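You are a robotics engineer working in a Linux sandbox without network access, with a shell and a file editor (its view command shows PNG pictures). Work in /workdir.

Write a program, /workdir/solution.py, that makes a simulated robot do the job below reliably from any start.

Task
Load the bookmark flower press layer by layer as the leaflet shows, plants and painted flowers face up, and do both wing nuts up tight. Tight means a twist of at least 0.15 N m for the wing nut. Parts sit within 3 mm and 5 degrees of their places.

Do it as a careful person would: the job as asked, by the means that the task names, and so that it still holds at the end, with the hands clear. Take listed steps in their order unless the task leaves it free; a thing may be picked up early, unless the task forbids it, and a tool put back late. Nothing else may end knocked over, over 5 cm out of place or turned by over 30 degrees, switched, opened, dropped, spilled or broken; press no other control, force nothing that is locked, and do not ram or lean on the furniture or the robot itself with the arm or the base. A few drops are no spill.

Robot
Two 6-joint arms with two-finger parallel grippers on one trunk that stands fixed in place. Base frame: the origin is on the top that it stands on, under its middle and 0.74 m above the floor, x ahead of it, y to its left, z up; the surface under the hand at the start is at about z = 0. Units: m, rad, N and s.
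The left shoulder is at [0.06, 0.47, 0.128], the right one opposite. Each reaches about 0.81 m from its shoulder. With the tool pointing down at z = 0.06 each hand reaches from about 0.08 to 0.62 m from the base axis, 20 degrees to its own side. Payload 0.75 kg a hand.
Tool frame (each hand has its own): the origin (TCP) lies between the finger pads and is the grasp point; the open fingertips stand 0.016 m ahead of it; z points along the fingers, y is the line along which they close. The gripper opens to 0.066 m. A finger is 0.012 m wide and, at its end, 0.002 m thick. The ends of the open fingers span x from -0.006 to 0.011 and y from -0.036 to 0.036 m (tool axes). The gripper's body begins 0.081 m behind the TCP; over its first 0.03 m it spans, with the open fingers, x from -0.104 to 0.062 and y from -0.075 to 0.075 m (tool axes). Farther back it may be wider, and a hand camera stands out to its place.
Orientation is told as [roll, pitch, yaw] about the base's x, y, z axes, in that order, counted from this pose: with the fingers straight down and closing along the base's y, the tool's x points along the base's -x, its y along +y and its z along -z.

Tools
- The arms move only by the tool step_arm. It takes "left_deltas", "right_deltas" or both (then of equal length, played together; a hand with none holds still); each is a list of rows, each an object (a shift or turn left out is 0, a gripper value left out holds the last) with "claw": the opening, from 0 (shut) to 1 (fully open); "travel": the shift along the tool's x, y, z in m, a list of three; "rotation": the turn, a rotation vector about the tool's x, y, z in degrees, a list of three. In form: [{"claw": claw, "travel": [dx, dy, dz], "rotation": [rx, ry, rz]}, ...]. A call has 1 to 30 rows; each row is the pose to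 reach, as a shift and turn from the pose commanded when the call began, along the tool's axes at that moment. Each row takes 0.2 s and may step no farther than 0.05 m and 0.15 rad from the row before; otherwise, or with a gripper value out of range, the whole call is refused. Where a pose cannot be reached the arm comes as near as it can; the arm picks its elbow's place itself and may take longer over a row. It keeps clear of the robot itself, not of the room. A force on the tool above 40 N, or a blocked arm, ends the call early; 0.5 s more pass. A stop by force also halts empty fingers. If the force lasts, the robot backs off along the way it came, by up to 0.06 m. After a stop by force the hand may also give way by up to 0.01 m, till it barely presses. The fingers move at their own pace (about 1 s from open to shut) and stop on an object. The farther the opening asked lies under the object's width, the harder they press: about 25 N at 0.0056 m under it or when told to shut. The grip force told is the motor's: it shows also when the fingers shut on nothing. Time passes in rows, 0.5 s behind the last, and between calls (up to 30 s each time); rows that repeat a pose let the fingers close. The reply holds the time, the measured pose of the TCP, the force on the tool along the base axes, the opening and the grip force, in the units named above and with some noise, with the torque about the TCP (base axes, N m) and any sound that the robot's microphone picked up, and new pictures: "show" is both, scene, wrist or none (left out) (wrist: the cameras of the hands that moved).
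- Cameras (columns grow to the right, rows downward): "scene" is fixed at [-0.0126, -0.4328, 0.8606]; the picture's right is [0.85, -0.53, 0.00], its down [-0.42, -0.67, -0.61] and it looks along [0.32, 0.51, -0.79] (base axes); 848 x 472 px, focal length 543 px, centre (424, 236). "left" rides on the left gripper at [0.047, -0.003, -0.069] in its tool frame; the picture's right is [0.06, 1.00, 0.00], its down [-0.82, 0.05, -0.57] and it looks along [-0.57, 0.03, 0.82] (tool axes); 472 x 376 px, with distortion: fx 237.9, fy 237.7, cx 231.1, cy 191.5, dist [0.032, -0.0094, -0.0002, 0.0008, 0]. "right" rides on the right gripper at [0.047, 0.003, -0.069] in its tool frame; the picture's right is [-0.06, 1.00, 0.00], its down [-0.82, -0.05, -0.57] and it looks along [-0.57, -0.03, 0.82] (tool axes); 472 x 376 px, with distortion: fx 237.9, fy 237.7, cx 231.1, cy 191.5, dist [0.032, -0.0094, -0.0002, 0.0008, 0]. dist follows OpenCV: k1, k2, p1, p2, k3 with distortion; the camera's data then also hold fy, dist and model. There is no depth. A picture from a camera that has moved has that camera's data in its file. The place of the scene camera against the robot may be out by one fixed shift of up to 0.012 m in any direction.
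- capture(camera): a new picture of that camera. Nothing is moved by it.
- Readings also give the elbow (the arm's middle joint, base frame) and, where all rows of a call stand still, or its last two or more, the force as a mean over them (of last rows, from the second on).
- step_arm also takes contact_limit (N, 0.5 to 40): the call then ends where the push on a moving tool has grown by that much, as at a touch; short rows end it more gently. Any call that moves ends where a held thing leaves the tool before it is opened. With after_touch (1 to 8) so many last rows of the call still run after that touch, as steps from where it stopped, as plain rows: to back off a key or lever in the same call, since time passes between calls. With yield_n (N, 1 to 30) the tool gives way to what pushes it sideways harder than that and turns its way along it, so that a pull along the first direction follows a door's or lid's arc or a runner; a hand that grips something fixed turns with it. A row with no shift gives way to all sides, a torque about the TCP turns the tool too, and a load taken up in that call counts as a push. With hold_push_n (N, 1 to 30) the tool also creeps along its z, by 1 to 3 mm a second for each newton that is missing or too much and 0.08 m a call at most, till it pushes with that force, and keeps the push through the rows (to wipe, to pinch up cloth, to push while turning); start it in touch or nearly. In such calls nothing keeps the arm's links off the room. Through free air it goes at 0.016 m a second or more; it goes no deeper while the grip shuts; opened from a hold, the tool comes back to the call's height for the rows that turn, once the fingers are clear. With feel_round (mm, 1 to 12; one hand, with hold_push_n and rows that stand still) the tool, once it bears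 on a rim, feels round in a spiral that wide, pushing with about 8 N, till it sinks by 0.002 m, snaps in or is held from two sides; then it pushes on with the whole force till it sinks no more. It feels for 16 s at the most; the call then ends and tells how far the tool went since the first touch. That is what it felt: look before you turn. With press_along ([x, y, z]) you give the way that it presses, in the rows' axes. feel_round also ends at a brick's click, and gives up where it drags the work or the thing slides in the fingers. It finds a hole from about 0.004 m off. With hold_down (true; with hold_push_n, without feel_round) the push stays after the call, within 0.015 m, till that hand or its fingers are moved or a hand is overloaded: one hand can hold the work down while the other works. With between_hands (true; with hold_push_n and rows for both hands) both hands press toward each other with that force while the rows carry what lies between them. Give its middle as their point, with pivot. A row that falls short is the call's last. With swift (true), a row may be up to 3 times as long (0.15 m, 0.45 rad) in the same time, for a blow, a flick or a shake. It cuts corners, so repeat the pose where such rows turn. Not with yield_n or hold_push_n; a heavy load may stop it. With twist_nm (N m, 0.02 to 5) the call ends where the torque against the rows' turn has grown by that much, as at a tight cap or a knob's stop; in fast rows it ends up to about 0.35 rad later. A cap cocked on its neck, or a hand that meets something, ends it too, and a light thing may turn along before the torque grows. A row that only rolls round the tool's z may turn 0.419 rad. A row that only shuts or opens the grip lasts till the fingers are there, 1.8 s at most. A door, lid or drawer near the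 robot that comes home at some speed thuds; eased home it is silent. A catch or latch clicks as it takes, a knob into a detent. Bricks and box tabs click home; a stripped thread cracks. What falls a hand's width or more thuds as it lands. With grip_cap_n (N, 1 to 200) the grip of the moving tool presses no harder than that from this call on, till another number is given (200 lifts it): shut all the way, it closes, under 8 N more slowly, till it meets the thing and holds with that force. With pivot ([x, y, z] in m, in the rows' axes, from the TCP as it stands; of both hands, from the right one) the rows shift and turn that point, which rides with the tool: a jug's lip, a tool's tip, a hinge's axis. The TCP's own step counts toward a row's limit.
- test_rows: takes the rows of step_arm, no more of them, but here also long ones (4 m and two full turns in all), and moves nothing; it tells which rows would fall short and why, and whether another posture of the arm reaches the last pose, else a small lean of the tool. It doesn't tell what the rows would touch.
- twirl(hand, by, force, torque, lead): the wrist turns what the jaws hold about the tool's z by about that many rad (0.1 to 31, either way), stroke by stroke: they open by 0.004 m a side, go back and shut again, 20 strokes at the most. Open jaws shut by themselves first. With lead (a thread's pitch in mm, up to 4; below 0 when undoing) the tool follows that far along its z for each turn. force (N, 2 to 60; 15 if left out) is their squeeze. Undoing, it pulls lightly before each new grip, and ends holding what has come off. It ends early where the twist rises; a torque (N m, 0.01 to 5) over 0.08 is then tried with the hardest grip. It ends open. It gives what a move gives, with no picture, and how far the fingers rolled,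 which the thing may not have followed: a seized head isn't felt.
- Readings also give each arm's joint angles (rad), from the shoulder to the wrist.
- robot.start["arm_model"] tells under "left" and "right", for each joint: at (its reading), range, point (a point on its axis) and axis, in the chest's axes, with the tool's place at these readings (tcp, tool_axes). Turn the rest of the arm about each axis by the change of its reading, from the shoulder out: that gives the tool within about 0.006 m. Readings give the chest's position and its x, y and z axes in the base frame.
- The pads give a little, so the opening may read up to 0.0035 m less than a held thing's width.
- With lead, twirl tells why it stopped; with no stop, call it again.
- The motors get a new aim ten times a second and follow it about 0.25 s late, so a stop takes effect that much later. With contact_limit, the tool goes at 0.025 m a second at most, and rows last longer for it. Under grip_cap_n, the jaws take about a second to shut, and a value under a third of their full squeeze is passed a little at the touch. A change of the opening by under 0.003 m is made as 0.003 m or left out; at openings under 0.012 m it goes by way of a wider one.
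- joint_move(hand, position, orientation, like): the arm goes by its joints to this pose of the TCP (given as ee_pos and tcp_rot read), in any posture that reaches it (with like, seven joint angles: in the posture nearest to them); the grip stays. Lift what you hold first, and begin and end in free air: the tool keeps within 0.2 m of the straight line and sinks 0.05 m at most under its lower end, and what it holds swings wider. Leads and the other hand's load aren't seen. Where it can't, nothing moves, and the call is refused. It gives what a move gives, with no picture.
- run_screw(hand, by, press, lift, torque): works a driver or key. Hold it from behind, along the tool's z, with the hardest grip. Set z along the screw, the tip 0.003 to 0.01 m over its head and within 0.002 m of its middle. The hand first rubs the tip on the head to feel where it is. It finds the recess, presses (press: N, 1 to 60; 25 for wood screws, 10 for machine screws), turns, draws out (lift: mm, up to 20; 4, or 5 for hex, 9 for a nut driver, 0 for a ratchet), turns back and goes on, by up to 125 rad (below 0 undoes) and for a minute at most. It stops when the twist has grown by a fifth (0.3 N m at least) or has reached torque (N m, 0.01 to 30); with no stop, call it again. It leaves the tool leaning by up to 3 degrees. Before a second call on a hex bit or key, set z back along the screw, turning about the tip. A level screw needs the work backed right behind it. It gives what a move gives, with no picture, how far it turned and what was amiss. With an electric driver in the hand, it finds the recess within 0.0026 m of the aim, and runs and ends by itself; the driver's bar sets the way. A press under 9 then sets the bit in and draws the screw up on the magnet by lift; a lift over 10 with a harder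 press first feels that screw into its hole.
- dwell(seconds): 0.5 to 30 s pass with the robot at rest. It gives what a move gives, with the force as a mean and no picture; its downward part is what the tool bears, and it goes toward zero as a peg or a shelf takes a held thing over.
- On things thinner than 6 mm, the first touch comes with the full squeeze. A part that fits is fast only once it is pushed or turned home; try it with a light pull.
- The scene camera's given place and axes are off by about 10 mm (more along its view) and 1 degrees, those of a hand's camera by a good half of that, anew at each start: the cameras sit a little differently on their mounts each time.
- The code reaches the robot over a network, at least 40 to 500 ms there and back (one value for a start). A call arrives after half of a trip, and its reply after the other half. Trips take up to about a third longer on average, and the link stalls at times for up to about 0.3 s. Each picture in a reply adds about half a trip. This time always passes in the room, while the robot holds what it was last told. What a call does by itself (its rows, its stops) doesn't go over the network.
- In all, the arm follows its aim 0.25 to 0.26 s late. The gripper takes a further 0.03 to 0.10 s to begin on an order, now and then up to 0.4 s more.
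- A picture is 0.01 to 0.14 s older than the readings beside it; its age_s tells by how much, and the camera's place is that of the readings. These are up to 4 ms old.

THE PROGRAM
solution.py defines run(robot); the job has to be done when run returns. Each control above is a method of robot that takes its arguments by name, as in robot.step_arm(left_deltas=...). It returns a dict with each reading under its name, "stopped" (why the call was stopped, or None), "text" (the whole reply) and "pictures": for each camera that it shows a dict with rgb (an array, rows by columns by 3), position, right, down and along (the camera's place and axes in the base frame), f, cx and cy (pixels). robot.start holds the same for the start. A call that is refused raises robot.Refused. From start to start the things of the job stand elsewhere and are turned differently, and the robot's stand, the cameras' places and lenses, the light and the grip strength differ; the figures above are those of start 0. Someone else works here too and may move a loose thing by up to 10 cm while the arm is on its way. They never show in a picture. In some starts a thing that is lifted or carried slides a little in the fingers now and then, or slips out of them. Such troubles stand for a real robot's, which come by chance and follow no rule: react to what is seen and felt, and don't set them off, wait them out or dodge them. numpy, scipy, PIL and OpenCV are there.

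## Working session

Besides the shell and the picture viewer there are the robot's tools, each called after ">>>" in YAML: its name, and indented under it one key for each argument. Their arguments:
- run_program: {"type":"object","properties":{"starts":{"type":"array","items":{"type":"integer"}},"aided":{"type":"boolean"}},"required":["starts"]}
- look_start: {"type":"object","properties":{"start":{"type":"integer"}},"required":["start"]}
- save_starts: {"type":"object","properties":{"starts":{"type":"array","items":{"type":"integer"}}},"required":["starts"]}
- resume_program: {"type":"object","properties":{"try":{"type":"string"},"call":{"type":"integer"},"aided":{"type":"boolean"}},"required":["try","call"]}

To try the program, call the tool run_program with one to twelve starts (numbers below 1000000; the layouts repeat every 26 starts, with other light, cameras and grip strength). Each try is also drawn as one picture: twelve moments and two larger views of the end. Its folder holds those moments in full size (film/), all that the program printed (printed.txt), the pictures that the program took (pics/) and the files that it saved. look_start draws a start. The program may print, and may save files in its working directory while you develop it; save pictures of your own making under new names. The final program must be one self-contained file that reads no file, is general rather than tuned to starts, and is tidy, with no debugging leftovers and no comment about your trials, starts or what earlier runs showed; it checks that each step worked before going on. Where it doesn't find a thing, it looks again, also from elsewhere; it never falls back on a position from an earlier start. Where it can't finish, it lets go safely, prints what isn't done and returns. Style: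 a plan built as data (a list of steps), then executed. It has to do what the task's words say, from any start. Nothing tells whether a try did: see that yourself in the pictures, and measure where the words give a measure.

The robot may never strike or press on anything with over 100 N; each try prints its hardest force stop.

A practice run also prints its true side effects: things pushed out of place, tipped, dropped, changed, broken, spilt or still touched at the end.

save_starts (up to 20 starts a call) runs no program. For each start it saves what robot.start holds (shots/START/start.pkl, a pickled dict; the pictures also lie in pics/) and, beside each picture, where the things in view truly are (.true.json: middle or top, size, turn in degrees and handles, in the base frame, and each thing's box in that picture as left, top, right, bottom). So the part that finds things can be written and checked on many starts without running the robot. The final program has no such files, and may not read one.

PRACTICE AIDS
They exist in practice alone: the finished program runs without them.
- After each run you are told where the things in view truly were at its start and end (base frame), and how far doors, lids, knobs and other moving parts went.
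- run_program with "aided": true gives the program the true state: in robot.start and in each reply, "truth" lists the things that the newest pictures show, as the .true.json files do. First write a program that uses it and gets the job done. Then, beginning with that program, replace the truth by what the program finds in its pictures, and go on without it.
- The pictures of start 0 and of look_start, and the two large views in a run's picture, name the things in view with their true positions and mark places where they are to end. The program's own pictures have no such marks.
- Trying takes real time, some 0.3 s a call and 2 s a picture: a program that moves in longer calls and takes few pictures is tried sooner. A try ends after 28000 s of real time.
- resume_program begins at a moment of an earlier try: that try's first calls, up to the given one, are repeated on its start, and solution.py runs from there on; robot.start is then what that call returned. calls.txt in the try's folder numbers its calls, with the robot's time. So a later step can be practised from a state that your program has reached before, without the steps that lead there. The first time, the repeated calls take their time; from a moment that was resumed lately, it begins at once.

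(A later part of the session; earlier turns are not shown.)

```bash
cd /workdir && cat src/m_job.py
```

```text
# ---------------------------------------------------------------- the workplace

class Grasp:
    """A way to take a part: by which arm, with the tool where, and how wide the fingers open and close.

    Without a width, the part may come to sit in the fingers anyhow. Grounded fingertips touch what it lies on.
    """

    def __init__(self, arm, tool, part_pose, width, opening, cost=0.0, grounded=False):
        self.arm, self.tool, self.width, self.opening = arm, tool, width, opening
        self.cost, self.grounded = cost, grounded
        self.held = inverse(tool) @ part_pose

    @property
    def holds(self):
        return abs(self.arm.gap - self.width + 0.001) < 0.0035 if self.width else self.arm.gap > 0.0015


class Bench:
    """What is known of the things on the table, and looking for them."""

    FIRST_LOOKS = [((0.24, 0.27, 0.22), -0.3), ((0.3, 0.24, 0.25), -0.4), ((0.24, 0.33, 0.2), -0.15)]
    BEARING_LOOKS = [((-0.13, 0.22, 0.22), -0.3), ((-0.13, 0.27, 0.2), -0.2), ((-0.08, 0.2, 0.25), -0.4)]
    SEARCH_LOOKS = [((-0.04, 0.13, 0.17), -1.57, -0.1), ((-0.13, 0.27, 0.22), 0.0, -0.3),
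                    ((-0.19, 0.12, 0.2), -1.57, -0.35), ((-0.17, 0.1, 0.2), 0.0, -0.3),
                    ((-0.01, 0.33, 0.2), -1.57, -0.2), ((0.05, 0.12, 0.2), -1.57, -0.3),
                    ((-0.17, 0.3, 0.2), -1.57, -0.3), ((-0.02, 0.24, 0.22), 0.0, -0.3)]

    def __init__(self, robot):
        self.rig = Rig(robot)
        self.arms = list(self.rig.arms.values())
        self.parts = []
        self.mirages = []
        self.press = None
        self.stack = []
        self.pending = None
        self.washers = set()
        self.nuts = {}
        self.busy = set()
        self.carried = self.brought = None
        self.missed = []
        self.retrying = False

    @property
    def stack_top(self):
        return BASE_TOP + sum(SHAPES[kind].height for kind in self.stack)

    def tops(self):
        """What may lie uppermost on the press, and how high: after a mishap also the layer that is being laid."""
        yield self.stack[-1] if self.stack else 'base', self.stack_top
        if self.retrying and self.pending:
            yield self.pending, self.stack_top + SHAPES[self.pending].height

    def bolt(self, end):
        """The tip of the bolt at the left (1) or right (-1) end of the press."""
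        return apply(self.press, [end * HOLE_SPAN / 2, 0, BOLT_TOP - BASE_TOP])

    def own_arm(self, end):
        return next(arm for arm in self.arms if arm.side == end)

    def find_mat(self):
        """Tells each arm roughly where the mat lies, from places that are given by the readings alone."""
        for arm in sorted(self.arms, key=lambda a: -a.side * a.told[1, 3]):
            for (x, y, z), lean in self.FIRST_LOOKS:
                arm.reset_to(tool_at((x, y * arm.side, z), 0.0, lean))
                if arm.calibrate(self.rig.call('capture', camera=arm.hand), 200):
                    break
            else:
                raise Trouble(f'the {arm.hand} camera does not make out the mat')

    def take_bearings(self, arm):
        """Seats an arm afresh, from a place where its camera sees much of the mat's grid and rim."""
        for (x, y, z), lean in self.BEARING_LOOKS:
            reply = arm.over_to(tool_at((x, y * arm.side, z), 0.0, lean), look=False, show=True, hold=2, claw=FULL_GAP)
            if arm.calibrate(reply, 600):
                break
        self.note(arm.look(reply))

    # ------------------------------------------------------------ sharing the space

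    def rest(self, arm):
        arm.over_to(tool_at((-0.08, 0.36 * arm.side, 0.19), 0.0), look=False)
        self.busy.discard(arm)

    def use(self, arm):
        """Sends the other arm out of the way."""
        for other in self.arms:
            if other is not arm and (other in self.busy or abs(other.pose[1, 3]) < 0.33):
                self.rest(other)
        self.busy.add(arm)

    def press_block(self):
        """The base with what lies on it, but for the last two millimetres, which things on it may reach down to."""
        return Block(self.press, (*-BASE.half, -BASE_TOP), (*BASE.half, self.stack_top - BASE_TOP - 0.002))

    def over_press(self, points, margin):
        return (np.abs(apply(inverse(self.press), points)[..., :2]) < BASE.half + margin).all(-1)

    def headroom(self, points):
        """How far the points stay over the table, the mat, its rails and the press."""
        floor = np.select([over_rail(points, 0.0015), on_mat(points, 0.002)], [RAIL_TOP, MAT_TOP], 0.0)
        if self.press is not None:
            floor[self.over_press(points, 0.001)] = self.stack_top
        return float((points[:, 2] - floor).min())

    def blocks(self, arm, without=None):
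        """The things to keep clear of."""
        blocks = [LEAFLET, Block(arm.place, (-0.047, -0.047, 0), (0.047, 0.047, 0.06)),
                  Block(arm.place, (-0.022, -0.022, 0), (0.022, 0.022, 1.0))]
        if self.press is not None and without != 'press':
            blocks.append(self.press_block())
            for end in (-1, 1):
                top = np.array([0.017, 0.017, 0.015] if end in self.nuts else [0.004, 0.004, 0.001])
                blocks.append(Block(frame(None, self.bolt(end)), (*-top[:2], -BOLT_TOP), top))
        return blocks + [Block(part.pose, *part.shape.box) for part in self.parts if part is not without]

    def clearance(self, arm, tool, gap, without=None):
        points = arm.hull(tool, gap)
        return min(block.distance(points) for block in self.blocks(arm, without))

    def strain(self, arm, tool, gap, without=None):
        """What it costs to have the tool at a pose: nothing in easy reach and in the clear, endless if impossible."""
        slack = arm.slack(tool)
        if slack < 0.08 or arm.slack(raised(tool, max(tool[2, 3], TRAVEL_HEIGHT + 0.01))) < 0.03:
            return np.inf
        room = min(self.clearance(arm, tool, gap, without), apply(tool, BODY)[:, 2].min() - RAIL_TOP)
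        return 3 * max(0.0, 0.4 - slack) + 150 * max(0.0, 0.005 - room) if room > 0.001 else np.inf

    def misgivings(self, tool):
        """What it costs to try a grasp or a look like one that has missed."""
        return sum(1.0 for pose in self.missed if (np.abs(difference(tool, pose)) < [0.008] * 3 + [0.15] * 3).all())

    # ------------------------------------------------------------ keeping track of things

    def loose(self, part):
        """Whether a sighting is of a loose part, not of the leaflet, the press, its painting or what is on a bolt."""
        place, eye = part.pose[:3, 3], part.view.pose[:3, 3]
        if LEAFLET.distance(np.linspace(place, eye, 60)) < 0.005 or np.linalg.norm(place - eye) > 0.42:
            return False
        if self.press is None:
            return True
        if any(np.linalg.norm((part.middle - mirage)[:2]) < 0.015 for mirage in self.mirages):
            return False
        sight = np.linspace(2 * place - eye, eye, 400)
        if part.shape in (WASHER, NUT):
            taken = self.washers if part.shape is WASHER else self.nuts
            seats = [np.r_[self.bolt(end)[:2], self.stack_top + 0.004] for end in taken]
        else:
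            square = abs(wrap(yaw_of(part.pose) - yaw_of(self.press), np.pi)) < 0.1 and place[2] < BOLT_TOP - 0.002
            seats = [np.r_[self.press[:2, 3], self.stack_top]] * int(square)
        if any(np.linalg.norm(sight - seat, axis=1).min() < 0.009 for seat in seats):
            return False
        return self.press_block().distance(np.linspace(part.middle, eye, 60)) > 0

    def without_nuts(self, view):
        """The picture with the nuts that are on their bolts blotted out."""
        view = view.copy()
        for nut in self.nuts.values():
            NUT.hide(view, nut.pose, 5)
        return view

    def note(self, view, kind=None):
        """Takes in the parts that a picture shows, in place of what was known of those spots."""
        view = self.without_nuts(view)
        if kind == 'wing nut':
            finders = [find_nuts]
        elif kind == 'washer':
            finders = [find_leaning_washers if self.retrying else find_washers]
        else:
            finders = [find_leaning_slabs if self.retrying else find_slabs, find_washers]
        seen = [part for finder in finders for part in finder(view, (MAT_TOP + RAIL_TOP) / 2)]
        if self.press is None:
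            self.press = next((press for top in self.tops() for press in find_presses(view, *top)), None)
        elif self.retrying:
            seen += [part for finder in finders for part in finder(view, BOARD_TOP)
                     if self.over_press(part.middle, 0.02)]
        seen = distinct([part for part in seen if self.loose(part)])
        self.parts = seen + [old for old in self.parts if self.loose(old) and
                             all(np.linalg.norm((old.middle - new.middle)[:2]) > 0.015 for new in seen)]
        trace('noted', [(p.kind, np.round(p.pose[:3, 3] * 1e3).tolist()) for p in seen])
        return seen

    def search(self, found, what):
        """Looks round with both hands till found() holds."""
        for (x, y, z), heading, lean in self.SEARCH_LOOKS:
            for arm in sorted(self.arms, key=lambda a: a not in self.busy):
                target = tool_at((x, y * arm.side, z), heading * arm.side, lean)
                if found():
                    return
                if arm.slack(target) > 0.1 and self.clearance(arm, target, FULL_GAP) > 0.01:
                    self.use(arm)
                    self.note(arm.over_to(target, claw=FULL_GAP), what)
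        if not found():
            raise Trouble(f'no {what} is to be seen')

    def known(self, kind):
        self.search(lambda: any(part.kind == kind for part in self.parts), kind)
        return [part for part in self.parts if part.kind == kind]

    def find_press(self):
        self.search(lambda: self.press is not None, 'press')

    def see_press(self, view):
        """Measures the press anew by its top layer and its bolts; tells whether it was made out."""
        view = self.without_nuts(view)
        searches = [(ON_MAT * [0.5, 0.5, 1, 1, 1, 0.4], (8, 4, 2)), (ON_MAT, (24, 16, 8, 4, 2))]
        top, top_share = None, -1.0
        for search, (kind, height) in itertools.product(searches, self.tops()):
            if top_share < 0.6:
                shape = THREADED_BOARD if self.washers else SHAPES[kind]
                found = fit_outline([view], shape, raised(self.press, height), *search)
                top, top_share = max((top, top_share), found[:2], key=lambda fit: fit[1])
        guess = flat_frame(*top[:2, 3], BASE_TOP, yaw_of(top))
        stayed = np.abs(apply(guess, BASE.holes) - apply(self.press, BASE.holes)).max() < 0.003
        near, far = (3, 2, 1.5, 1.5), (7, 5, 3, 2, 1.5, 1.5)
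        starts = [(guess, near), (guess, far)] + [(self.press, near)] * int(stayed)
        bolts, spread = Bolts(top[2, 3], self.washers), ON_MAT * [0.12, 0.12, 1, 1, 1, 0.12]
        fits = [fit_outline([view], bolts, start, spread, reaches) for start, reaches in starts]
        press, share, _ = max(fits, key=lambda fit: fit[1])
        trace('press', top[:2, 3] * 1e3, '%.2f' % top_share, press[:2, 3] * 1e3, '%.2f %.2f' % (np.degrees(yaw_of(press)), share), ['%.2f' % fit[1] for fit in fits])
        if top_share < 0.4 or (share < 0.4 and not stayed and not self.nuts):
            return False
        self.press = press if share >= 0.4 else guess if self.nuts else self.press
        for end, nut in self.nuts.items():
            nut.pose = frame(nut.pose[:3, :3], np.r_[self.bolt(end)[:2], nut.pose[2, 3]])
        return True

    def look_at_press(self, end=0):
        """A near picture in which the press is made out, by the hands in turn; searches where it has gone."""
        for attempt in range(6):
            self.find_press()
            sides = [end] if end else [-1, 1]
            looks = [(arm, tool_at(self.press[:3, 3] * [1, 1, 0] + [0, 0.045 * side, 0.14 + 0.01 * attempt],
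                                   -side * heading, -0.15))
                     for side in sides for arm in self.arms for heading in ((1.57, 0.8), (0.8, 0.0))[attempt % 2]]
            arm, tool = min(looks, key=lambda look: self.strain(*look, FULL_GAP) + 0.3 * (look[0] in self.busy))
            self.use(arm)
            view = arm.over_to(tool, claw=FULL_GAP)
            if self.see_press(view):
                return view
            if attempt % 2:
                self.press = None
                self.note(view)
        raise Trouble('the press is not to be made out')

    def take_stock(self, kind, end):
        """After a mishap: forgets where the loose parts lay, and gives a new picture of the press."""
        self.parts, self.mirages = [], []
        view = self.look_at_press(end)
        self.note(view, kind)
        return view


# ---------------------------------------------------------------- layers and washers

class Loader(Bench):
    """Puts the flat parts over the bolts."""

    GRIP = {STRIP: 12, BOARD: 25, WASHER: 25}
    ENTRY = 0.005

    def seat(self, arm, shape, end, bottom):
        """The pose of a flat part over the bolts, with its underside at this height."""
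        if shape is not WASHER:
            return raised(self.press, bottom + shape.height) @ flat_frame(0, 0, 0, (arm.side > 0) * np.pi)
        return flat_frame(*self.bolt(end)[:2], bottom + shape.height, -arm.side * np.pi / 4)

    def grasps(self, part, end):
        """The ways to take a flat part that let an arm both fetch it and put it over the bolts."""
        shape = part.shape
        if shape is WASHER and part.pose[2, 2] < 0.96:
            x, y, z = part.pose[:3, 2]
            uphill = flat_frame(*part.pose[:3, 3], np.arctan2(-y, -x)) @ frame(turn([0, -np.arccos(z), 0]))
            ways = [(uphill, 0.0025, 0.0), (uphill @ flat_frame(0, 0, 0, np.pi), -0.0025, 0.0)]
            depth, opening = 0.003, 0.028
        elif shape is WASHER:
            level = frame(turn(np.cross([0, 0, 1.0], part.pose[:3, 2])), part.pose[:3, 3])
            ways = [(level @ flat_frame(0, 0, 0, yaw), 0.0, 0.1 * abs(yaw))
                    for yaw in np.radians([0, 30, -30, 60, -60, 90, -90])]
            depth, opening = 0.005, 0.03
        else:
            offsets = (0.062, 0.075, 0.03) if shape is STRIP else (0.045, 0.062, 0.03, 0.08)
            ways = [(part.pose @ flat_frame(0, 0, 0, yaw), offset, 0.15 * rank)
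                    for yaw in (0, np.pi) for rank, offset in enumerate(offsets)]
            depth, opening = 0.009, FULL_GAP
        view = part.view.copy()
        shape.hide(view, part.pose, 2)
        for (pose, offset, cost), lean, arm in itertools.product(ways, (0.0, 0.2, 0.35), self.arms):
            tool = pose @ tool_at((-offset, 0, -depth), 0.0, lean) @ frame(None, (-0.003, 0, -TIP))
            tips = apply(tool, finger_points(opening, [0]))
            lift = max(0.0, 0.0008 - self.headroom(tips))
            tool = shifted(tool, [0, 0, lift])
            grasp = Grasp(arm, tool, pose, 2 * shape.half[1], opening, grounded=lift > 0.002)
            low, high = (self.seat(arm, shape, end, z) @ inverse(grasp.held) for z in (self.stack_top, 0.1))
            swing = abs(wrap(yaw_of(low) - yaw_of(tool)))
            cost += lean + 0.1 * (arm not in self.busy) + 0.5 * (arm.side == -end) + max(0.0, swing - 1.2)
            cost += self.misgivings(tool)
            if not self.over_press(pose[:3, 3], 0.0):
                spots = apply(tool, finger_points(opening + 0.002, [0]))[:, :2]
                cost += 1 + 4 * sum(cluttered(view, np.insert(spots, 2, z, 1)) for z in (pose[2, 3] - 0.003, RAIL_TOP))
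            yield cost, grasp, (tool, shifted(tool, [0, 0, 0.08]), low, high)

    def best_grasp(self, part, options):
        """The cheapest of the options whose poses are in easy reach and clear of other things."""
        best = None
        for cost, grasp, poses in sorted(options, key=lambda option: option[0]):
            if best is not None and cost >= best.cost:
                break
            slack = 1.0
            for pose in poses:
                slack = min(slack, grasp.arm.slack(pose)) if slack > 0.08 else slack
            room = self.clearance(grasp.arm, grasp.tool, grasp.opening, part) if slack > 0.08 else 0.0
            grasp.cost = cost + 3 * max(0.0, 0.4 - slack) + 150 * max(0.0, 0.005 - room)
            if room > 0.001 and (best is None or grasp.cost < best.cost):
                best = grasp
        return best

    def go_over(self, kind, end):
        """Brings a hand over a part of this kind, checks that it is still there, and gives the grasp for it."""
        for _ in range(8):
            choices = [(self.best_grasp(part, self.grasps(part, end)), part) for part in self.known(kind)]
            choices = [choice for choice in choices if choice[0] is not None]
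            if not choices:
                raise Trouble(f'the {kind} lies where no hand can take it')
            grasp, part = min(choices, key=lambda c: c[0].cost - end * c[1].pose[1, 3])
            arm = grasp.arm
            self.use(arm)
            self.parts.remove(part)
            view = arm.over_to(shifted(grasp.tool, [0, 0, 0.08]), claw=grasp.opening)
            seen = [new for new in self.note(view, kind)
                    if new.kind == kind and np.linalg.norm((new.pose - part.pose)[:3, 3]) < 0.012]
            if seen and seen[0].pose[2, 2] < 0.96:
                seen[0].pose, _ = fit_leaning([part.view, view], part.shape, seen[0].pose)
            grasp = seen and self.best_grasp(seen[0], [o for o in self.grasps(seen[0], end) if o[1].arm is arm])
            if not grasp:
                continue
            pose = grasp.tool @ grasp.held
            closer = arm.over_to(shifted(grasp.tool, [0, 0, 0.024]))
            found, _ = fit_leaning([view, closer], part.shape, pose)
            if angle_between(found[:3, 2], pose[:3, 2]) > 0.2:
                seen[0].pose = found
            elif fit_outline([closer], part.shape, found, ON_MAT, (5, 2))[1] > 0.5:
                if part.shape is WASHER:
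                    found = frame(turn(np.cross(pose[:3, 2], found[:3, 2])) @ pose[:3, :3], found[:3, 3])
                pose = found
                grasp.tool = pose @ inverse(grasp.held)
                trace('grasp', kind, arm.hand, pose[:3, 3] * 1e3, np.degrees(yaw_of(pose)), 'held', grasp.held[:3, 3] * 1e3, 'cost %.2f' % grasp.cost)
                self.parts.remove(seen[0])
                return grasp
        raise Trouble(f'the {kind} is not where it was seen')

    def close_on(self, grasp, force):
        """Lowers the open fingers round a part and shuts them."""
        arm, pose = grasp.arm, grasp.tool @ grasp.held
        tips = finger_points(grasp.opening, [0])[[1, 7]]
        level = apply(grasp.tool, tips)[:, 2].mean()

        def above():
            return apply(arm.pose, tips)[:, 2].mean() - level

        self.missed.append(grasp.tool)
        arm.settle(shifted(grasp.tool, [0, 0, 0.02]), tips, (0.0015, 0.004, 0.04))
        arm.go(shifted(grasp.tool, [0, 0, 0.001]), pace=0.006)
        if above() < 0.006:
            arm.settle(grasp.tool, tips, (0.001, 0.0008, 0.04), tries=6)
        if 0.0012 < above() < 0.006:
            arm.dip(tips, level, 1)
        if above() > 0.0025:
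            raise Trouble('the fingers do not get down round the part')
        if grasp.grounded:
            arm.bear_down(0.028)
        arm.grip(0.0, grip_cap_n=force)
        trace('gripped', arm.gap, 'off', difference(arm.pose, grasp.tool) * 1e3)
        grasp.held = inverse(arm.pose) @ pose
        if not grasp.holds:
            raise Trouble('the fingers did not close on the part')
        self.missed.pop()

    def see_held(self, grasp, shape, view):
        """Measures anew how a part sits in the fingers, since it may have slid."""
        if not grasp.holds:
            raise Trouble('the part has slipped out of the fingers')
        held, share = fit_held(view, shape, grasp.held)
        trace('held', difference(held, grasp.held) * 1e3, '%.2f' % share)
        if share < 0.5:
            if grasp.width:
                raise Trouble('the part in the fingers is not to be made out')
            return 0.0
        moved = np.abs(apply(held, shape.holes) - apply(grasp.held, shape.holes)).max()
        grasp.held = held
        return moved

    def thread(self, grasp, shape, end):
        """Lowers a held part till the bolts are in its holes."""
        arm = grasp.arm

        def tool(bottom):
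            return self.seat(arm, shape, end, bottom) @ inverse(grasp.held)

        for _ in range(6):
            if shape is WASHER and abs(grasp.held[0, 2]) > 0.55:
                raise Trouble('the washer has tipped in the fingers')
            aside = [0, 0, 0.03] if shape is WASHER else [-0.06, 0, 0.012]
            view = arm.over_to(shifted(tool(BOLT_TOP + 0.01), aside))
            self.see_held(grasp, shape, view)
            shape.hide(view, view.tool @ grasp.held)
            if not self.see_press(view):
                raise Trouble('the press is not where it was')
            arm.go(shifted(tool(BOLT_TOP + 0.01), [0, 0, aside[2]]))
            self.see_held(grasp, shape, arm.go_and_look(tool(BOLT_TOP + 0.007), pace=0.008))
            for _ in range(3):
                mouths = apply(grasp.held, shape.mouths())
                arm.settle(tool(BOLT_TOP - 0.001), mouths, (0.0005, 0.0015, 0.035), above=0.005)
                if self.see_held(grasp, shape, arm.look()) < 0.0006:
                    break
            arm.dip(mouths, BOLT_TOP - self.ENTRY, 1 if shape is WASHER else 3)
            self.see_held(grasp, shape, arm.look())
            errors = apply(arm.pose @ grasp.held, shape.mouths()) - apply(tool(BOLT_TOP) @ grasp.held, shape.mouths())
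            trace('entry', errors.ravel() * 1e3, 'pitch %.2f' % grasp.held[0, 2], arm.force)
            if errors[:, 2].max() < -0.0018 and np.linalg.norm(errors[:, :2], axis=1).max() < 0.0045:
                return
            arm.rise(arm.pose[2, 3] + 0.012, pace=0.004)
        raise Trouble('the holes do not go over the bolts')

    def lower(self, grasp, shape):
        """Slides a layer down the bolts till the fingers all but touch the stack."""
        arm = grasp.arm
        entered = self.seat(arm, shape, 0, BOLT_TOP) @ inverse(grasp.held)
        lowest = min(apply(entered, finger_points(grasp.width, [0]))[:, 2].min(), BOLT_TOP)
        final = shifted(entered, [0, 0, self.stack_top + 0.0015 - lowest])
        way = arm.pose[2, 3] - final[2, 3]
        for left in np.linspace(way, 0, int(np.ceil(way / 0.013)) + 1)[1:]:
            arm.go(shifted(final, [0, 0, left]), pace=0.003)
            trace('lower', difference(arm.pose, final) * 1e3, arm.force)

    def push_home(self, end, heading):
        """Strokes down, with a fingertip on each side of the bolt, a washer that hangs on it; gives a new picture."""
        arm = self.own_arm(end)

        def tool(height):
            return tool_at((*self.bolt(end)[:2], height), heading) @ frame(None, (-0.003, 0, -TIP))

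        self.use(arm)
        arm.over_to(tool(BOLT_TOP + 0.015), claw=0.013)
        arm.settle(tool(BOLT_TOP + 0.012), limits=(0.001, 0.003, 0.05), tries=8)
        arm.go(tool(self.stack_top + WASHER.height + 0.001), pace=0.002)
        trace('pushed home', difference(arm.pose, tool(self.stack_top + WASHER.height)) * 1e3, arm.force)
        arm.grip(0.032)
        return arm.go_and_look(tool(TRAVEL_HEIGHT - TIP), pace=0.015)

    def put_back(self, grasp):
        """Lays a held part down where it was taken from."""
        grasp.arm.over_to(shifted(grasp.tool, [0, 0, 0.02]), look=False)
        grasp.arm.go(shifted(grasp.tool, [0, 0, 0.001]), pace=0.004)

    def lies_in_place(self, view, kind, end):
        """Whether a picture shows the part flat on the stack, round the bolts."""
        shape = SHAPES[kind]
        wanted = self.seat(self.arms[0], shape, end, self.stack_top)
        pose, share, _ = fit_outline([view], shape, wanted, ON_MAT * [0.1, 0.1, 1, 1, 1, 0.1], (4, 3, 2, 1.5))
        errors = apply(pose, shape.holes) - apply(wanted, shape.holes)
        trace('in place?', errors.ravel() * 1e3, '%.2f' % share, shape is WASHER or (slab_kind(view, pose), is_grained(view, pose)))
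        if np.abs(errors).max() > 0.0035:
            return False
        if shape is WASHER:
            return share > 0.5
        return share > 0.35 and slab_kind(view, pose) == kind and not (kind == 'card' and is_grained(view, pose))

    def count_in(self, view, kind, end):
        """Counts a part as done if it lies in its place, a washer also after some help; tells whether it does."""
        headings = [np.pi / 4, -np.pi / 4] if kind == 'washer' else []
        while not self.lies_in_place(view, kind, end):
            if not headings or any(self.over_press(part.middle, 0.0) for part in self.note(view, kind)):
                return False
            view = self.push_home(end, headings.pop())
        if kind == 'washer':
            self.washers.add(end)
        else:
            self.stack.append(kind)
        self.pending = None
        self.see_press(view)
        return True

    def lay(self, kind, end):
        """Puts a layer over both bolts, or a washer over the bolt at this end."""
        shape = SHAPES[kind]
        self.pending = None if shape is WASHER else kind
        if self.retrying and self.count_in(self.take_stock(kind, end), kind, end):
            return
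        self.find_press()
        grasp = self.go_over(kind, end)
        arm = grasp.arm
        self.close_on(grasp, self.GRIP[shape])
        self.carried = grasp
        self.see_held(grasp, shape, arm.go_and_look(shifted(arm.pose, [0, 0, 0.025]), pace=0.008))
        self.thread(grasp, shape, end)
        self.carried = None
        if shape is not WASHER:
            self.lower(grasp, shape)
        arm.grip(grasp.opening)
        view = arm.go_and_look(raised(arm.pose, TRAVEL_HEIGHT), pace=0.015)
        if not self.count_in(view, kind, end):
            raise Trouble(f'the {kind} does not lie in its place')
```

```bash
cd /workdir && cat src/n_nuts.py src/g_room.py src/w_debug.py final.py
```

```text
# ---------------------------------------------------------------- standing the wing nuts up

class NutHandler(Loader):
    """Fetches a wing nut; one that lies on its side is first stood up, so that it can be taken from above."""

    WIDTH, OPENING = 0.0327, 0.045
    LEANS = np.radians([-38, -30, -15, 0, 15, 30, 38, 46])
    HEADINGS = np.radians(np.arange(0, 360, 30))
    LOOK_LEANS = {-0.3: 0.0, 0.25: 0.0, 0.0: 0.1, 0.5: 0.1}
    SPOTS = [(x, side * y) for side in (-1, 1) for x, y in
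             ((-0.11, 0.08), (-0.11, 0.125), (-0.135, 0.1), (-0.08, 0.135), (-0.13, 0.065), (0.06, 0.11), (0.07, 0.05))]
    OVERHANG = 0.64

    def close_looks(self, middle):
        """The easiest arm and two poses for it, from which its camera sees a place closely and from two sides."""
        choices = [(np.inf, None, [])]
        for arm in self.arms:
            looks = []
            for heading, (lean, cost) in itertools.product(self.HEADINGS, self.LOOK_LEANS.items()):
                tool = flat_frame(*middle, heading) @ tool_at((0.015, 0, 0.05), 0.0, lean)
                cost += self.strain(arm, tool, self.OPENING) + self.misgivings(tool)
                looks.append((cost + 0.05 * abs(wrap(heading + arm.side)) + 0.15 * (arm not in self.busy), tool))
            for (cost, first), (more, second) in itertools.combinations(looks, 2):
                if angle_between(*((tool @ arm.mount)[:3, 3] - middle for tool in (first, second))) > 0.3:
                    turning = np.linalg.norm(difference(first, second)[3:])
                    choices.append((cost + more + 0.4 * turning, arm, [first, second]))
        return min(choices, key=lambda choice: choice[0])[1:]

    def measure_nut(self, near):
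        """Looks closely and from two sides at the nut that lies handiest for a place, and gives it."""
        for _ in range(12):
            part = min(self.known('wing nut'),
                       key=lambda nut: np.linalg.norm(nut.middle[:2] - near) - 0.2 * (nut.pose[2, 2] > 0.9))
            self.parts.remove(part)
            arm, looks = self.close_looks(part.middle)
            if arm is None:
                continue
            self.use(arm)
            self.missed += looks
            views = [arm.over_to(look, claw=self.OPENING) for look in looks]
            sightings = [new for view in views for new in self.note(view, 'wing nut')
                         if np.linalg.norm((new.middle - part.middle)[:2]) < 0.025]
            pose, share = fit_nut(views, [guess for s in sightings for guess in [s.pose] + s.guesses[:4]])
            self.parts = [other for other in self.parts if other not in sightings]
            if share > 0.6 and all(is_brass(view, pose) for view in views):
                trace('nut', pose[:3, 3] * 1e3, 'axis', pose[:3, 2], 'wings', pose[:3, 0], '%.2f' % share)
                del self.missed[-2:]
                nut = sightings[-1]
                nut.pose, nut.views = pose, views
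                self.parts.append(nut)
                return nut
            if self.over_press(part.middle, 0.0):
                self.mirages.append(part.middle)
        raise Trouble('the wing nut is not to be made out')

    def tip_grasp(self, arm, pose, flip, lean):
        """The grasp across the ends of both wings, with the fingers clear of the floor."""
        slope = np.arcsin(flip * pose[2, 0])
        askew = np.clip(slope, -0.25, 0.25) * (abs(pose[2, 2]) < 0.9)
        over = flat_frame(*apply(pose, [0, 0, NUT.GRIP_HEIGHT]), yaw_of(pose) - flip * np.pi / 2)
        over = over @ frame(turn([slope - askew, 0, 0])) @ frame(None, (0, 0, -self.WIDTH / 2 * abs(np.sin(askew))))
        if pose[2, 2] > 0.9 and lean == 0:
            deep, shallow = np.array([0, 0, TIP - 0.007]), np.array([0, 0, TIP - 0.004])
        else:
            deep, shallow = np.array([0.003, 0, TIP - 0.006]), np.array([0.003 + 0.005 * np.sign(lean), 0, TIP])
        fingers = np.vstack([finger_points(gap, [0, 0.004, 0.008, 0.012]) for gap in (self.WIDTH, self.OPENING)])
        for point in np.linspace(deep, shallow, 13):
            tool = over @ tool_at((0, 0, 0), 0.0, lean) @ frame(None, -point)
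            room = self.headroom(apply(tool, fingers))
            if room > 0.0004:
                break
        cost = 150 * max(0.0, point[2] - TIP + 0.002) if room > -0.0005 and abs(slope) < 0.5 else np.inf
        return Grasp(arm, tool, pose, self.WIDTH, self.OPENING, cost)

    def pinch(self, arm, pose, heading, aside):
        """A grasp from straight above that takes a nut anyhow, as deep down by its hub as the floor allows."""
        hub = apply(pose, [0, 0, 0.004])
        tool = tool_at(hub, heading) @ frame(None, (aside - 0.003, 0, -TIP))
        across = apply(inverse(tool) @ pose, NUT.points)[:, 1]
        width = np.ptp(across)
        tool = tool @ frame(None, (0, across.min() + width / 2, 0))
        fingers = np.vstack([finger_points(gap, [0, 0.004]) for gap in np.linspace(0.01, width + 0.012, 5)])
        lift = 0.0008 - self.headroom(apply(tool, fingers))
        cost = 300 * max(0.0, lift + 0.004) + 60 * abs(aside) + 0.5 * abs(tool[:3, 1] @ pose[:3, 0])
        return Grasp(arm, shifted(tool, [0, 0, lift]), pose, None, width + 0.012, cost)

    @staticmethod
    def snags(grasp):
        """Whether a closing fingertip may run against the mat's edge."""
        wide = apply(grasp.tool, finger_points(grasp.opening + 0.002, [0]))
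        shut = apply(grasp.tool, finger_points(grasp.width or 0.01, [0]))
        return bool((~on_mat(wide) & on_mat(shut) & (shut[:, 2] < MAT_TOP + 0.002)).any())

    def possible(self, nut, grasps):
        """Those of the grasps of a nut that can be made, the easiest first."""
        views = [view.copy() for view in nut.views]
        for view in views:
            NUT.hide(view, nut.pose, 2)
        kept = []
        for grasp in sorted(grasps, key=lambda grasp: grasp.cost)[:60]:
            arm, fingers = grasp.arm, apply(grasp.tool, finger_points(grasp.opening + 0.002, [0, 0.004, 0.008]))
            if grasp.cost < np.inf:
                grasp.cost += self.strain(arm, grasp.tool, grasp.opening, nut) + 0.1 * (arm not in self.busy)
                if not self.over_press(nut.middle, 0.0):
                    grasp.cost += 6 * sum(cluttered(view, fingers) for view in views)
                grasp.cost += self.misgivings(grasp.tool) + 2 * self.snags(grasp)
                kept += [grasp] * int(grasp.cost < np.inf)
        return sorted(kept, key=lambda grasp: grasp.cost)

    @staticmethod
    def standing_lean(held):
        """The lean of the tool at which the nut in its fingers is upright."""
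        return float(np.arctan2(-held[0, 2], -held[2, 2]))

    def set_down_pose(self, held, spot, tool):
        """The tool, moved till the held nut, or else the fingers, are just over a spot of the mat."""
        lowest = apply(tool, np.vstack([apply(held, NUT.points), finger_points(self.WIDTH + 0.003, [0])]))[:, 2].min()
        middle = apply(tool @ held, NUT.MIDDLE)
        return shifted(tool, [spot[0] - middle[0], spot[1] - middle[1], MAT_TOP + 0.0003 - lowest])

    def set_downs(self, grasp, nut, end, tilt):
        """Where a nut can be put down at this tilt (None: anyhow) and be taken on from, the easiest place first."""
        arm = grasp.arm
        wanted = 0.0 if tilt is None else wrap(self.standing_lean(grasp.held) + tilt)
        lean = float(np.clip(wanted, self.LEANS[0], self.LEANS[-1]))
        if abs(wanted - lean) > self.OVERHANG:
            return []
        others, places = self.blocks(arm, nut), []
        leaning = tool_at((0, 0, 0), 0.0, lean)
        if tilt:
            wings = (leaning @ grasp.held)[:3, 0]
            slope = np.arcsin(wings[2] * np.sign(wings[1]))
            leaning = frame(turn([np.copysign(NUT.RESTING_SLOPE, slope) - slope, 0, 0])) @ leaning
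        for spot, heading in itertools.product(self.spots, self.HEADINGS):
            if min(block.distance(np.array([[*spot, 0.015]])) for block in others) < 0.03:
                continue
            tool = self.set_down_pose(grasp.held, spot, flat_frame(0, 0, 0, heading) @ leaning)
            cost = 0.6 * (spot[0] > 0) + self.strain(arm, tool, self.OPENING, nut)
            if cost == np.inf:
                continue
            if not tilt:
                onward = [(self.own_arm(end), tool_at((*spot, 0.028), heading + yaw)) for yaw in (0, np.pi)]
            else:
                lying = tool @ frame(turn([0, lean - wanted, 0])) @ grasp.held
                lying[:3, 3] += [*spot, MAT_TOP + 0.007] - apply(lying, NUT.MIDDLE)
                onward = [(arm, way.tool) for flip in (1, -1) for steep in self.LEANS[[0, -1]]
                          for way in [self.tip_grasp(arm, lying, flip, steep)]
                          if abs(self.standing_lean(way.held)) < 1.0]
            cost += min((self.strain(hand, pose, self.OPENING, nut) for hand, pose in onward), default=np.inf)
            if cost < np.inf:
                places.append((cost + 0.1 * abs(wrap(yaw_of(tool) - yaw_of(grasp.tool))), spot, tool))
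        return sorted(places, key=lambda place: place[0])

    def plan_shift(self, nut, grasps, end):
        """The grasp and the tilt for putting a nut down: upright, else on its side in a handier way, else anyhow."""
        options = []
        for grasp, tilt in itertools.product(grasps, (0, np.pi / 2, -np.pi / 2)):
            wanted = wrap(self.standing_lean(grasp.held) + tilt)
            beyond = abs(wanted - np.clip(wanted, self.LEANS[0], self.LEANS[-1]))
            if beyond < self.OVERHANG:
                options.append((grasp.cost + 0.8 * beyond + 0.2 * abs(wanted) + 0.9 * (tilt != 0), grasp, tilt))
        ways = itertools.product(self.arms, np.radians(np.arange(0, 360, 15)), (0, -0.003, 0.003))
        pinches = self.possible(nut, [self.pinch(arm, nut.pose, heading, aside) for arm, heading, aside in ways])
        options += [(grasp.cost + 1.6, grasp, None) for grasp in pinches]
        for _, grasp, tilt in sorted(options, key=lambda option: option[0])[:12]:
            if self.set_downs(grasp, nut, end, tilt):
                trace('plan', '%.2f' % _, tilt, 'pinch %.2f' % pinches[0].cost if pinches else None)
                return grasp, tilt
        raise Trouble('a wing nut lies where no hand can take it')

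    def take_nut(self, nut, grasp, force):
        """Picks the nut up; tells whether it was still where it had been measured."""
        arm = grasp.arm
        self.use(arm)
        self.parts.remove(nut)
        view = arm.over_to(shifted(grasp.tool, [0, 0, 0.03]), claw=grasp.opening)
        if fit_outline([view], NUT, nut.pose, 0.3 * NUT_SPREAD, (4, 3, 2, 2))[1] < 0.5:
            self.note(view, 'wing nut')
            return False
        pose, _, _ = fit_outline([view], NUT, nut.pose, np.array([0.002] * 2 + [0.0005] + [0.02] * 3), (4, 3, 2, 2))
        trace('take nut', arm.hand, 'lean %.0f' % np.degrees(np.arcsin(grasp.tool[2, 0])), 'moved', difference(pose, nut.pose) * 1e3, 'grip', apply(grasp.held, [0, 0, NUT.GRIP_HEIGHT]) * 1e3, grasp.cost)
        grasp.tool = pose @ inverse(grasp.held)
        self.close_on(grasp, force)
        self.carried = grasp
        self.see_held(grasp, NUT, arm.go_and_look(shifted(arm.pose, [0, 0, 0.025]), pace=0.008))
        return True

    def put_nut_down(self, grasp, end, tilt):
        """Puts a held nut down on a free spot of the mat, and gives that spot."""
        arm = grasp.arm
        for _ in range(5):
            places = self.set_downs(grasp, None, end, tilt) or self.set_downs(grasp, None, end, None)
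            if not places:
                break
            _, spot, tool = places[0]
            trace('set down', spot, 'axis', (tool @ grasp.held)[:3, 2], 'wings', (tool @ grasp.held)[:3, 0], tilt, _)
            view = arm.over_to(shifted(tool, [0, 0, 0.03]))
            self.see_held(grasp, NUT, view)
            NUT.hide(view, view.tool @ grasp.held, 3 if grasp.width else 30)
            around = np.vstack([radius * circle(24)[0] for radius in (0.008, 0.016, 0.024)]) + [*spot, MAT_TOP]
            if cluttered(view, around) > 0.08:
                self.spots.remove(spot)
                continue
            tool = self.set_down_pose(grasp.held, spot, tool)
            tool[2, 3] += 0.0 if grasp.width else 0.002
            arm.go(shifted(tool, [0, 0, 0.001]), pace=0.005)
            arm.settle(tool, [apply(grasp.held, NUT.MIDDLE)], (0.003, 0.0005, 0.05), tries=6)
            self.carried = None
            arm.grip(self.WIDTH + 0.006)
            arm.grip(self.OPENING)
            self.note(arm.go_and_look(shifted(arm.pose, [0, 0, 0.04]), pace=0.008), 'wing nut')
            return spot
        raise Trouble('there is no free spot for the wing nut')

    def fetch_nut(self, end):
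        """Ends with a nut held upright, from above, by the arm on that side."""
        self.spots, near = list(self.SPOTS), self.bolt(end)[:2]
        for _ in range(10):
            nut = self.measure_nut(near)
            if nut.pose[2, 2] > 0.995 and min(np.linalg.norm((nut.middle - self.bolt(e))[:2]) for e in (-1, 1)) < 0.003:
                raise Trouble('the wing nut stands on a bolt already')
            ways = itertools.product(self.arms, (1, -1), self.LEANS)
            grasps = self.possible(nut, [self.tip_grasp(arm, nut.pose, flip, lean) for arm, flip, lean in ways])
            ready = [grasp for grasp in grasps
                     if grasp.arm.side == end and grasp.tool[2, 2] < -0.98 and grasp.cost < 1.0]
            if ready and nut.pose[2, 2] > 0.98:
                if self.take_nut(nut, ready[0], 25):
                    return ready[0]
                continue
            grasp, tilt = self.plan_shift(nut, grasps, end)
            if self.take_nut(nut, grasp, 10):
                self.missed.append(grasp.tool)
                near = self.put_nut_down(grasp, end, tilt)
        raise Trouble('the wing nut does not come to stand upright')


# ---------------------------------------------------------------- keeping clear

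def box_points(low, high, step):
    """Points over the faces of a box."""
    axes = [np.linspace(a, b, int(np.ceil((b - a) / step)) + 1) for a, b in zip(low, high)]
    points = np.stack(np.meshgrid(*axes), -1).reshape(-1, 3)
    return points[(np.isclose(points, low) | np.isclose(points, high)).any(1)]


BODY = np.vstack([box_points((-0.036, -0.075, -0.111), (0.036, 0.075, -0.081), 0.02),
                  box_points((0.035, -0.016, -0.095), (0.064, 0.016, -0.06), 0.02),
                  box_points((-0.118, -0.026, -0.16), (-0.04, 0.026, -0.1), 0.02),
                  box_points((-0.04, -0.04, -0.24), (0.04, 0.04, -0.111), 0.03)])

# The rails that are part of the mat: x and y of the middle, half the length and half the width.
RAILS = np.array([(x, side * y, half, 0.004) for side in (-1, 1)
                  for x, y, half in ((-0.115, 0.025, 0.02), (-0.005, 0.21, 0.135), (-0.005, 0.3, 0.135))])


def finger_points(gap, depths=(0, 0.004, 0.008, 0.014, 0.021, 0.03, 0.04, 0.05, 0.065, 0.08)):
    """Points over both fingers at these distances from their ends, in the tool's frame."""
    return np.array([(x, side * (gap / 2 + y), TIP - depth) for depth in depths for side in (-1, 1)
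                     for x in np.linspace(max(-0.002 - 0.35 * depth, -0.022), min(0.0085 + 0.19 * depth, 0.022), 3)
                     for y in (0, min(0.002 + 0.49 * depth, 0.025))])


class Block:
    """A box to keep clear of."""

    def __init__(self, pose, low, high):
        self.back = inverse(pose @ frame(None, (np.array(low) + high) / 2))
        self.half = (np.array(high) - low) / 2

    def distance(self, points):
        beyond = np.abs(apply(self.back, points)) - self.half
        return float((np.linalg.norm(np.maximum(beyond, 0), axis=1) + np.minimum(beyond.max(1), 0)).min())


def on_mat(points, margin=0.0):
    return (np.abs(points[:, :2]) < MAT_HALF + margin).all(1)


def over_rail(points, margin):
    return (np.abs(points[:, None, :2] - RAILS[:, :2]) < RAILS[:, 2:] + margin).all(2).any(1)


def cluttered(view, points):
    """The share of the points at which the picture shows something other than bare mat or table."""
    pixels = view.project(points)
    colours = sample(cv2.medianBlur(view.rgb, 5), pixels)
    taken = ~materials(colours)['ground'] & (colours.max(1) > 45) & (blueness(colours) < 0.12)
    return float((taken & view.clear(pixels)).mean())


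LEAFLET = Block(frame(turn([0, np.radians(20), 0]), (MAT_HALF[0] + 0.002, 0, 0)), (0, -0.23, 0), (0.1, 0.23, 0.3))

import os
import pickle

DEBUG = {'calls': 0, 'log': None, 'views': 0, 'time': 0}


def trace(*words, view=None):
    if DEBUG.get('offline'):
        return
    if DEBUG['log'] is None:
        DEBUG['log'] = open('trace.txt', 'w', buffering=1)
        os.makedirs('views', exist_ok=True)
    text = ' '.join(np.array2string(w, precision=1 if np.abs(w).max() > 0.9 else 3, suppress_small=True, max_line_width=300)
                    if isinstance(w, np.ndarray) and w.size else str(w) for w in words)
    if view is not None:
        DEBUG['views'] += 1
        view.number = DEBUG['views']
        state = dict(view.__dict__, rgb=view.rgb.astype(np.uint8), hidden=np.packbits(view.hidden))
        pickle.dump(state, open('views/%03d.pkl' % DEBUG['views'], 'wb'))
        text = 'v%d ' % DEBUG['views'] + text
    DEBUG['log'].write('c%d t%.0f %s\n' % (DEBUG['calls'], DEBUG['time'], text))


def record(control, arguments, reply):
    DEBUG['calls'] += 1
    DEBUG['time'] = reply.get('time', 0)
    if 'truth' in reply:
        DEBUG['truth'] = reply['truth']
    plain = ('_ee_pos', '_tcp_rot', '_contact_force', '_torque', '_finger_gap', '_grip_force', '_joint angles', '_elbow',
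             'chest ', 'time:', 'joints allow', 'pictures', '_mean force', 'truth', 'taken')
    extra = [line for line in reply['text'].split('\n') if line and not any(p in line[:30] for p in plain)]
    if extra or reply['stopped']:
        trace('NOTE', control, reply['stopped'], extra)


def show_truth(*names):
    for t in DEBUG.get('truth', []):
        if any(n in t['name'] for n in names):
            trace('   TRUTH', t['name'], t['centre'], t.get('yaw'), t.get('tilt'), {k: v for k, v in t.items() if k not in ('name', 'centre', 'yaw', 'tilt', 'size', 'box', 'foot_top_z')} or '')


class _Saver(pickle.Pickler):
    def persistent_id(self, obj):
        if obj is self.robot:
            return 'robot'
        for name, value in globals().items():
            if value is obj and name.isupper() and not isinstance(obj, (int, float, str, tuple, list, dict, np.ndarray)):
                return name
        if isinstance(obj, type) and globals().get(obj.__name__) is obj and obj.__name__ != 'Rotation':
            return obj.__name__
        return None


def save_state(job, label):
    with open('state_%s.pkl' % label, 'wb') as file:
        saver = _Saver(file)
        saver.robot = job.rig.robot
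        saver.dump((DEBUG['calls'], job))
    trace('STATE', label, 'saved at call', DEBUG['calls'])


def load_state(robot, path):
    class Loader_(pickle.Unpickler):
        def persistent_load(self, name):
            return robot if name == 'robot' else globals()[name]
    DEBUG['calls'], job = Loader_(open(path, 'rb')).load()
    return job


def trace_joints(arm, rows):
    if DEBUG.get('offline'):
        return
    if 'jlog' not in DEBUG:
        DEBUG['jlog'] = open('joints.txt', 'w', buffering=1)
    last = DEBUG.get('last' + arm.hand, (arm.aim, arm.joints))
    DEBUG['last' + arm.hand] = (arm.aim.copy(), arm.joints.copy())
    f = lambda v: ' '.join('%6.1f' % x for x in v * 1e3)
    DEBUG['jlog'].write('c%d %s n%d daim %s | dq %s | lag %s | sag %s | gap %.1f F %s\n' % (DEBUG['calls'], arm.hand[0], len(rows), f(arm.aim - last[0]), f(arm.joints - last[1]), f(arm.aim - arm.joints), f(arm.sag), arm.gap * 1e3, arm.force))
import glob,re,ast,sys
text=''.join(open(f).read() for f in sorted(glob.glob('/workdir/src/[a-v]_*.py'))+['/workdir/src/z_main.py'])
lines=[l for l in text.split('\n') if not re.match(r'\s*(trace|record|trace_joints|show_truth|save_state)\(',l)]
text='\n'.join(lines)
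out=sys.argv[1] if len(sys.argv)>1 else '/workdir/solution.py'
open(out,'w').write(text)
tree=ast.parse(text)
for n,l in enumerate(lines,1):
    if len(l)>120: print('long',n,l.strip()[:90])
for fn in ast.walk(tree):
    if isinstance(fn,ast.FunctionDef):
        st={n.id for n in ast.walk(fn) if isinstance(n,ast.Name) and isinstance(n.ctx,ast.Store)}|{a.arg for a in fn.args.args}
        ld={n.id for n in ast.walk(fn) if isinstance(n,ast.Name) and isinstance(n.ctx,ast.Load)}
        if st-ld-{'_','self'}: print('unused in',fn.name,st-ld-{'_','self'})
used={n.id for n in ast.walk(tree) if isinstance(n,ast.Name) and isinstance(n.ctx,ast.Load)}|{n.attr for n in ast.walk(tree) if isinstance(n,ast.Attribute) and isinstance(n.ctx,ast.Load)}
for n in ast.walk(tree):
    if isinstance(n,(ast.FunctionDef,ast.ClassDef)) and n.name not in used and not n.name.startswith('__'): print('never used',n.name)
    if isinstance(n,ast.Attribute) and isinstance(n.ctx,ast.Store) and n.attr not in used: print('attr never read',n.attr)
    if isinstance(n,(ast.Module,ast.ClassDef)):
        for s in n.body:
            if isinstance(s,ast.Assign):
                for t in ast.walk(s):
                    if isinstance(t,ast.Name) and isinstance(t.ctx,ast.Store) and t.id not in used: print('const never read',t.id)
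import builtins
defined={n.id for n in ast.walk(tree) if isinstance(n,ast.Name) and isinstance(n.ctx,ast.Store)}|{n.name for n in ast.walk(tree) if isinstance(n,(ast.FunctionDef,ast.ClassDef,ast.ExceptHandler))}|{a.arg for a in ast.walk(tree) if isinstance(a,ast.arg)}|{(a.asname or a.name) for a in ast.walk(tree) if isinstance(a,ast.alias)}|set(dir(builtins))
print('undefined',{n.id for n in ast.walk(tree) if isinstance(n,ast.Name)}-defined, len(lines),'lines')
```

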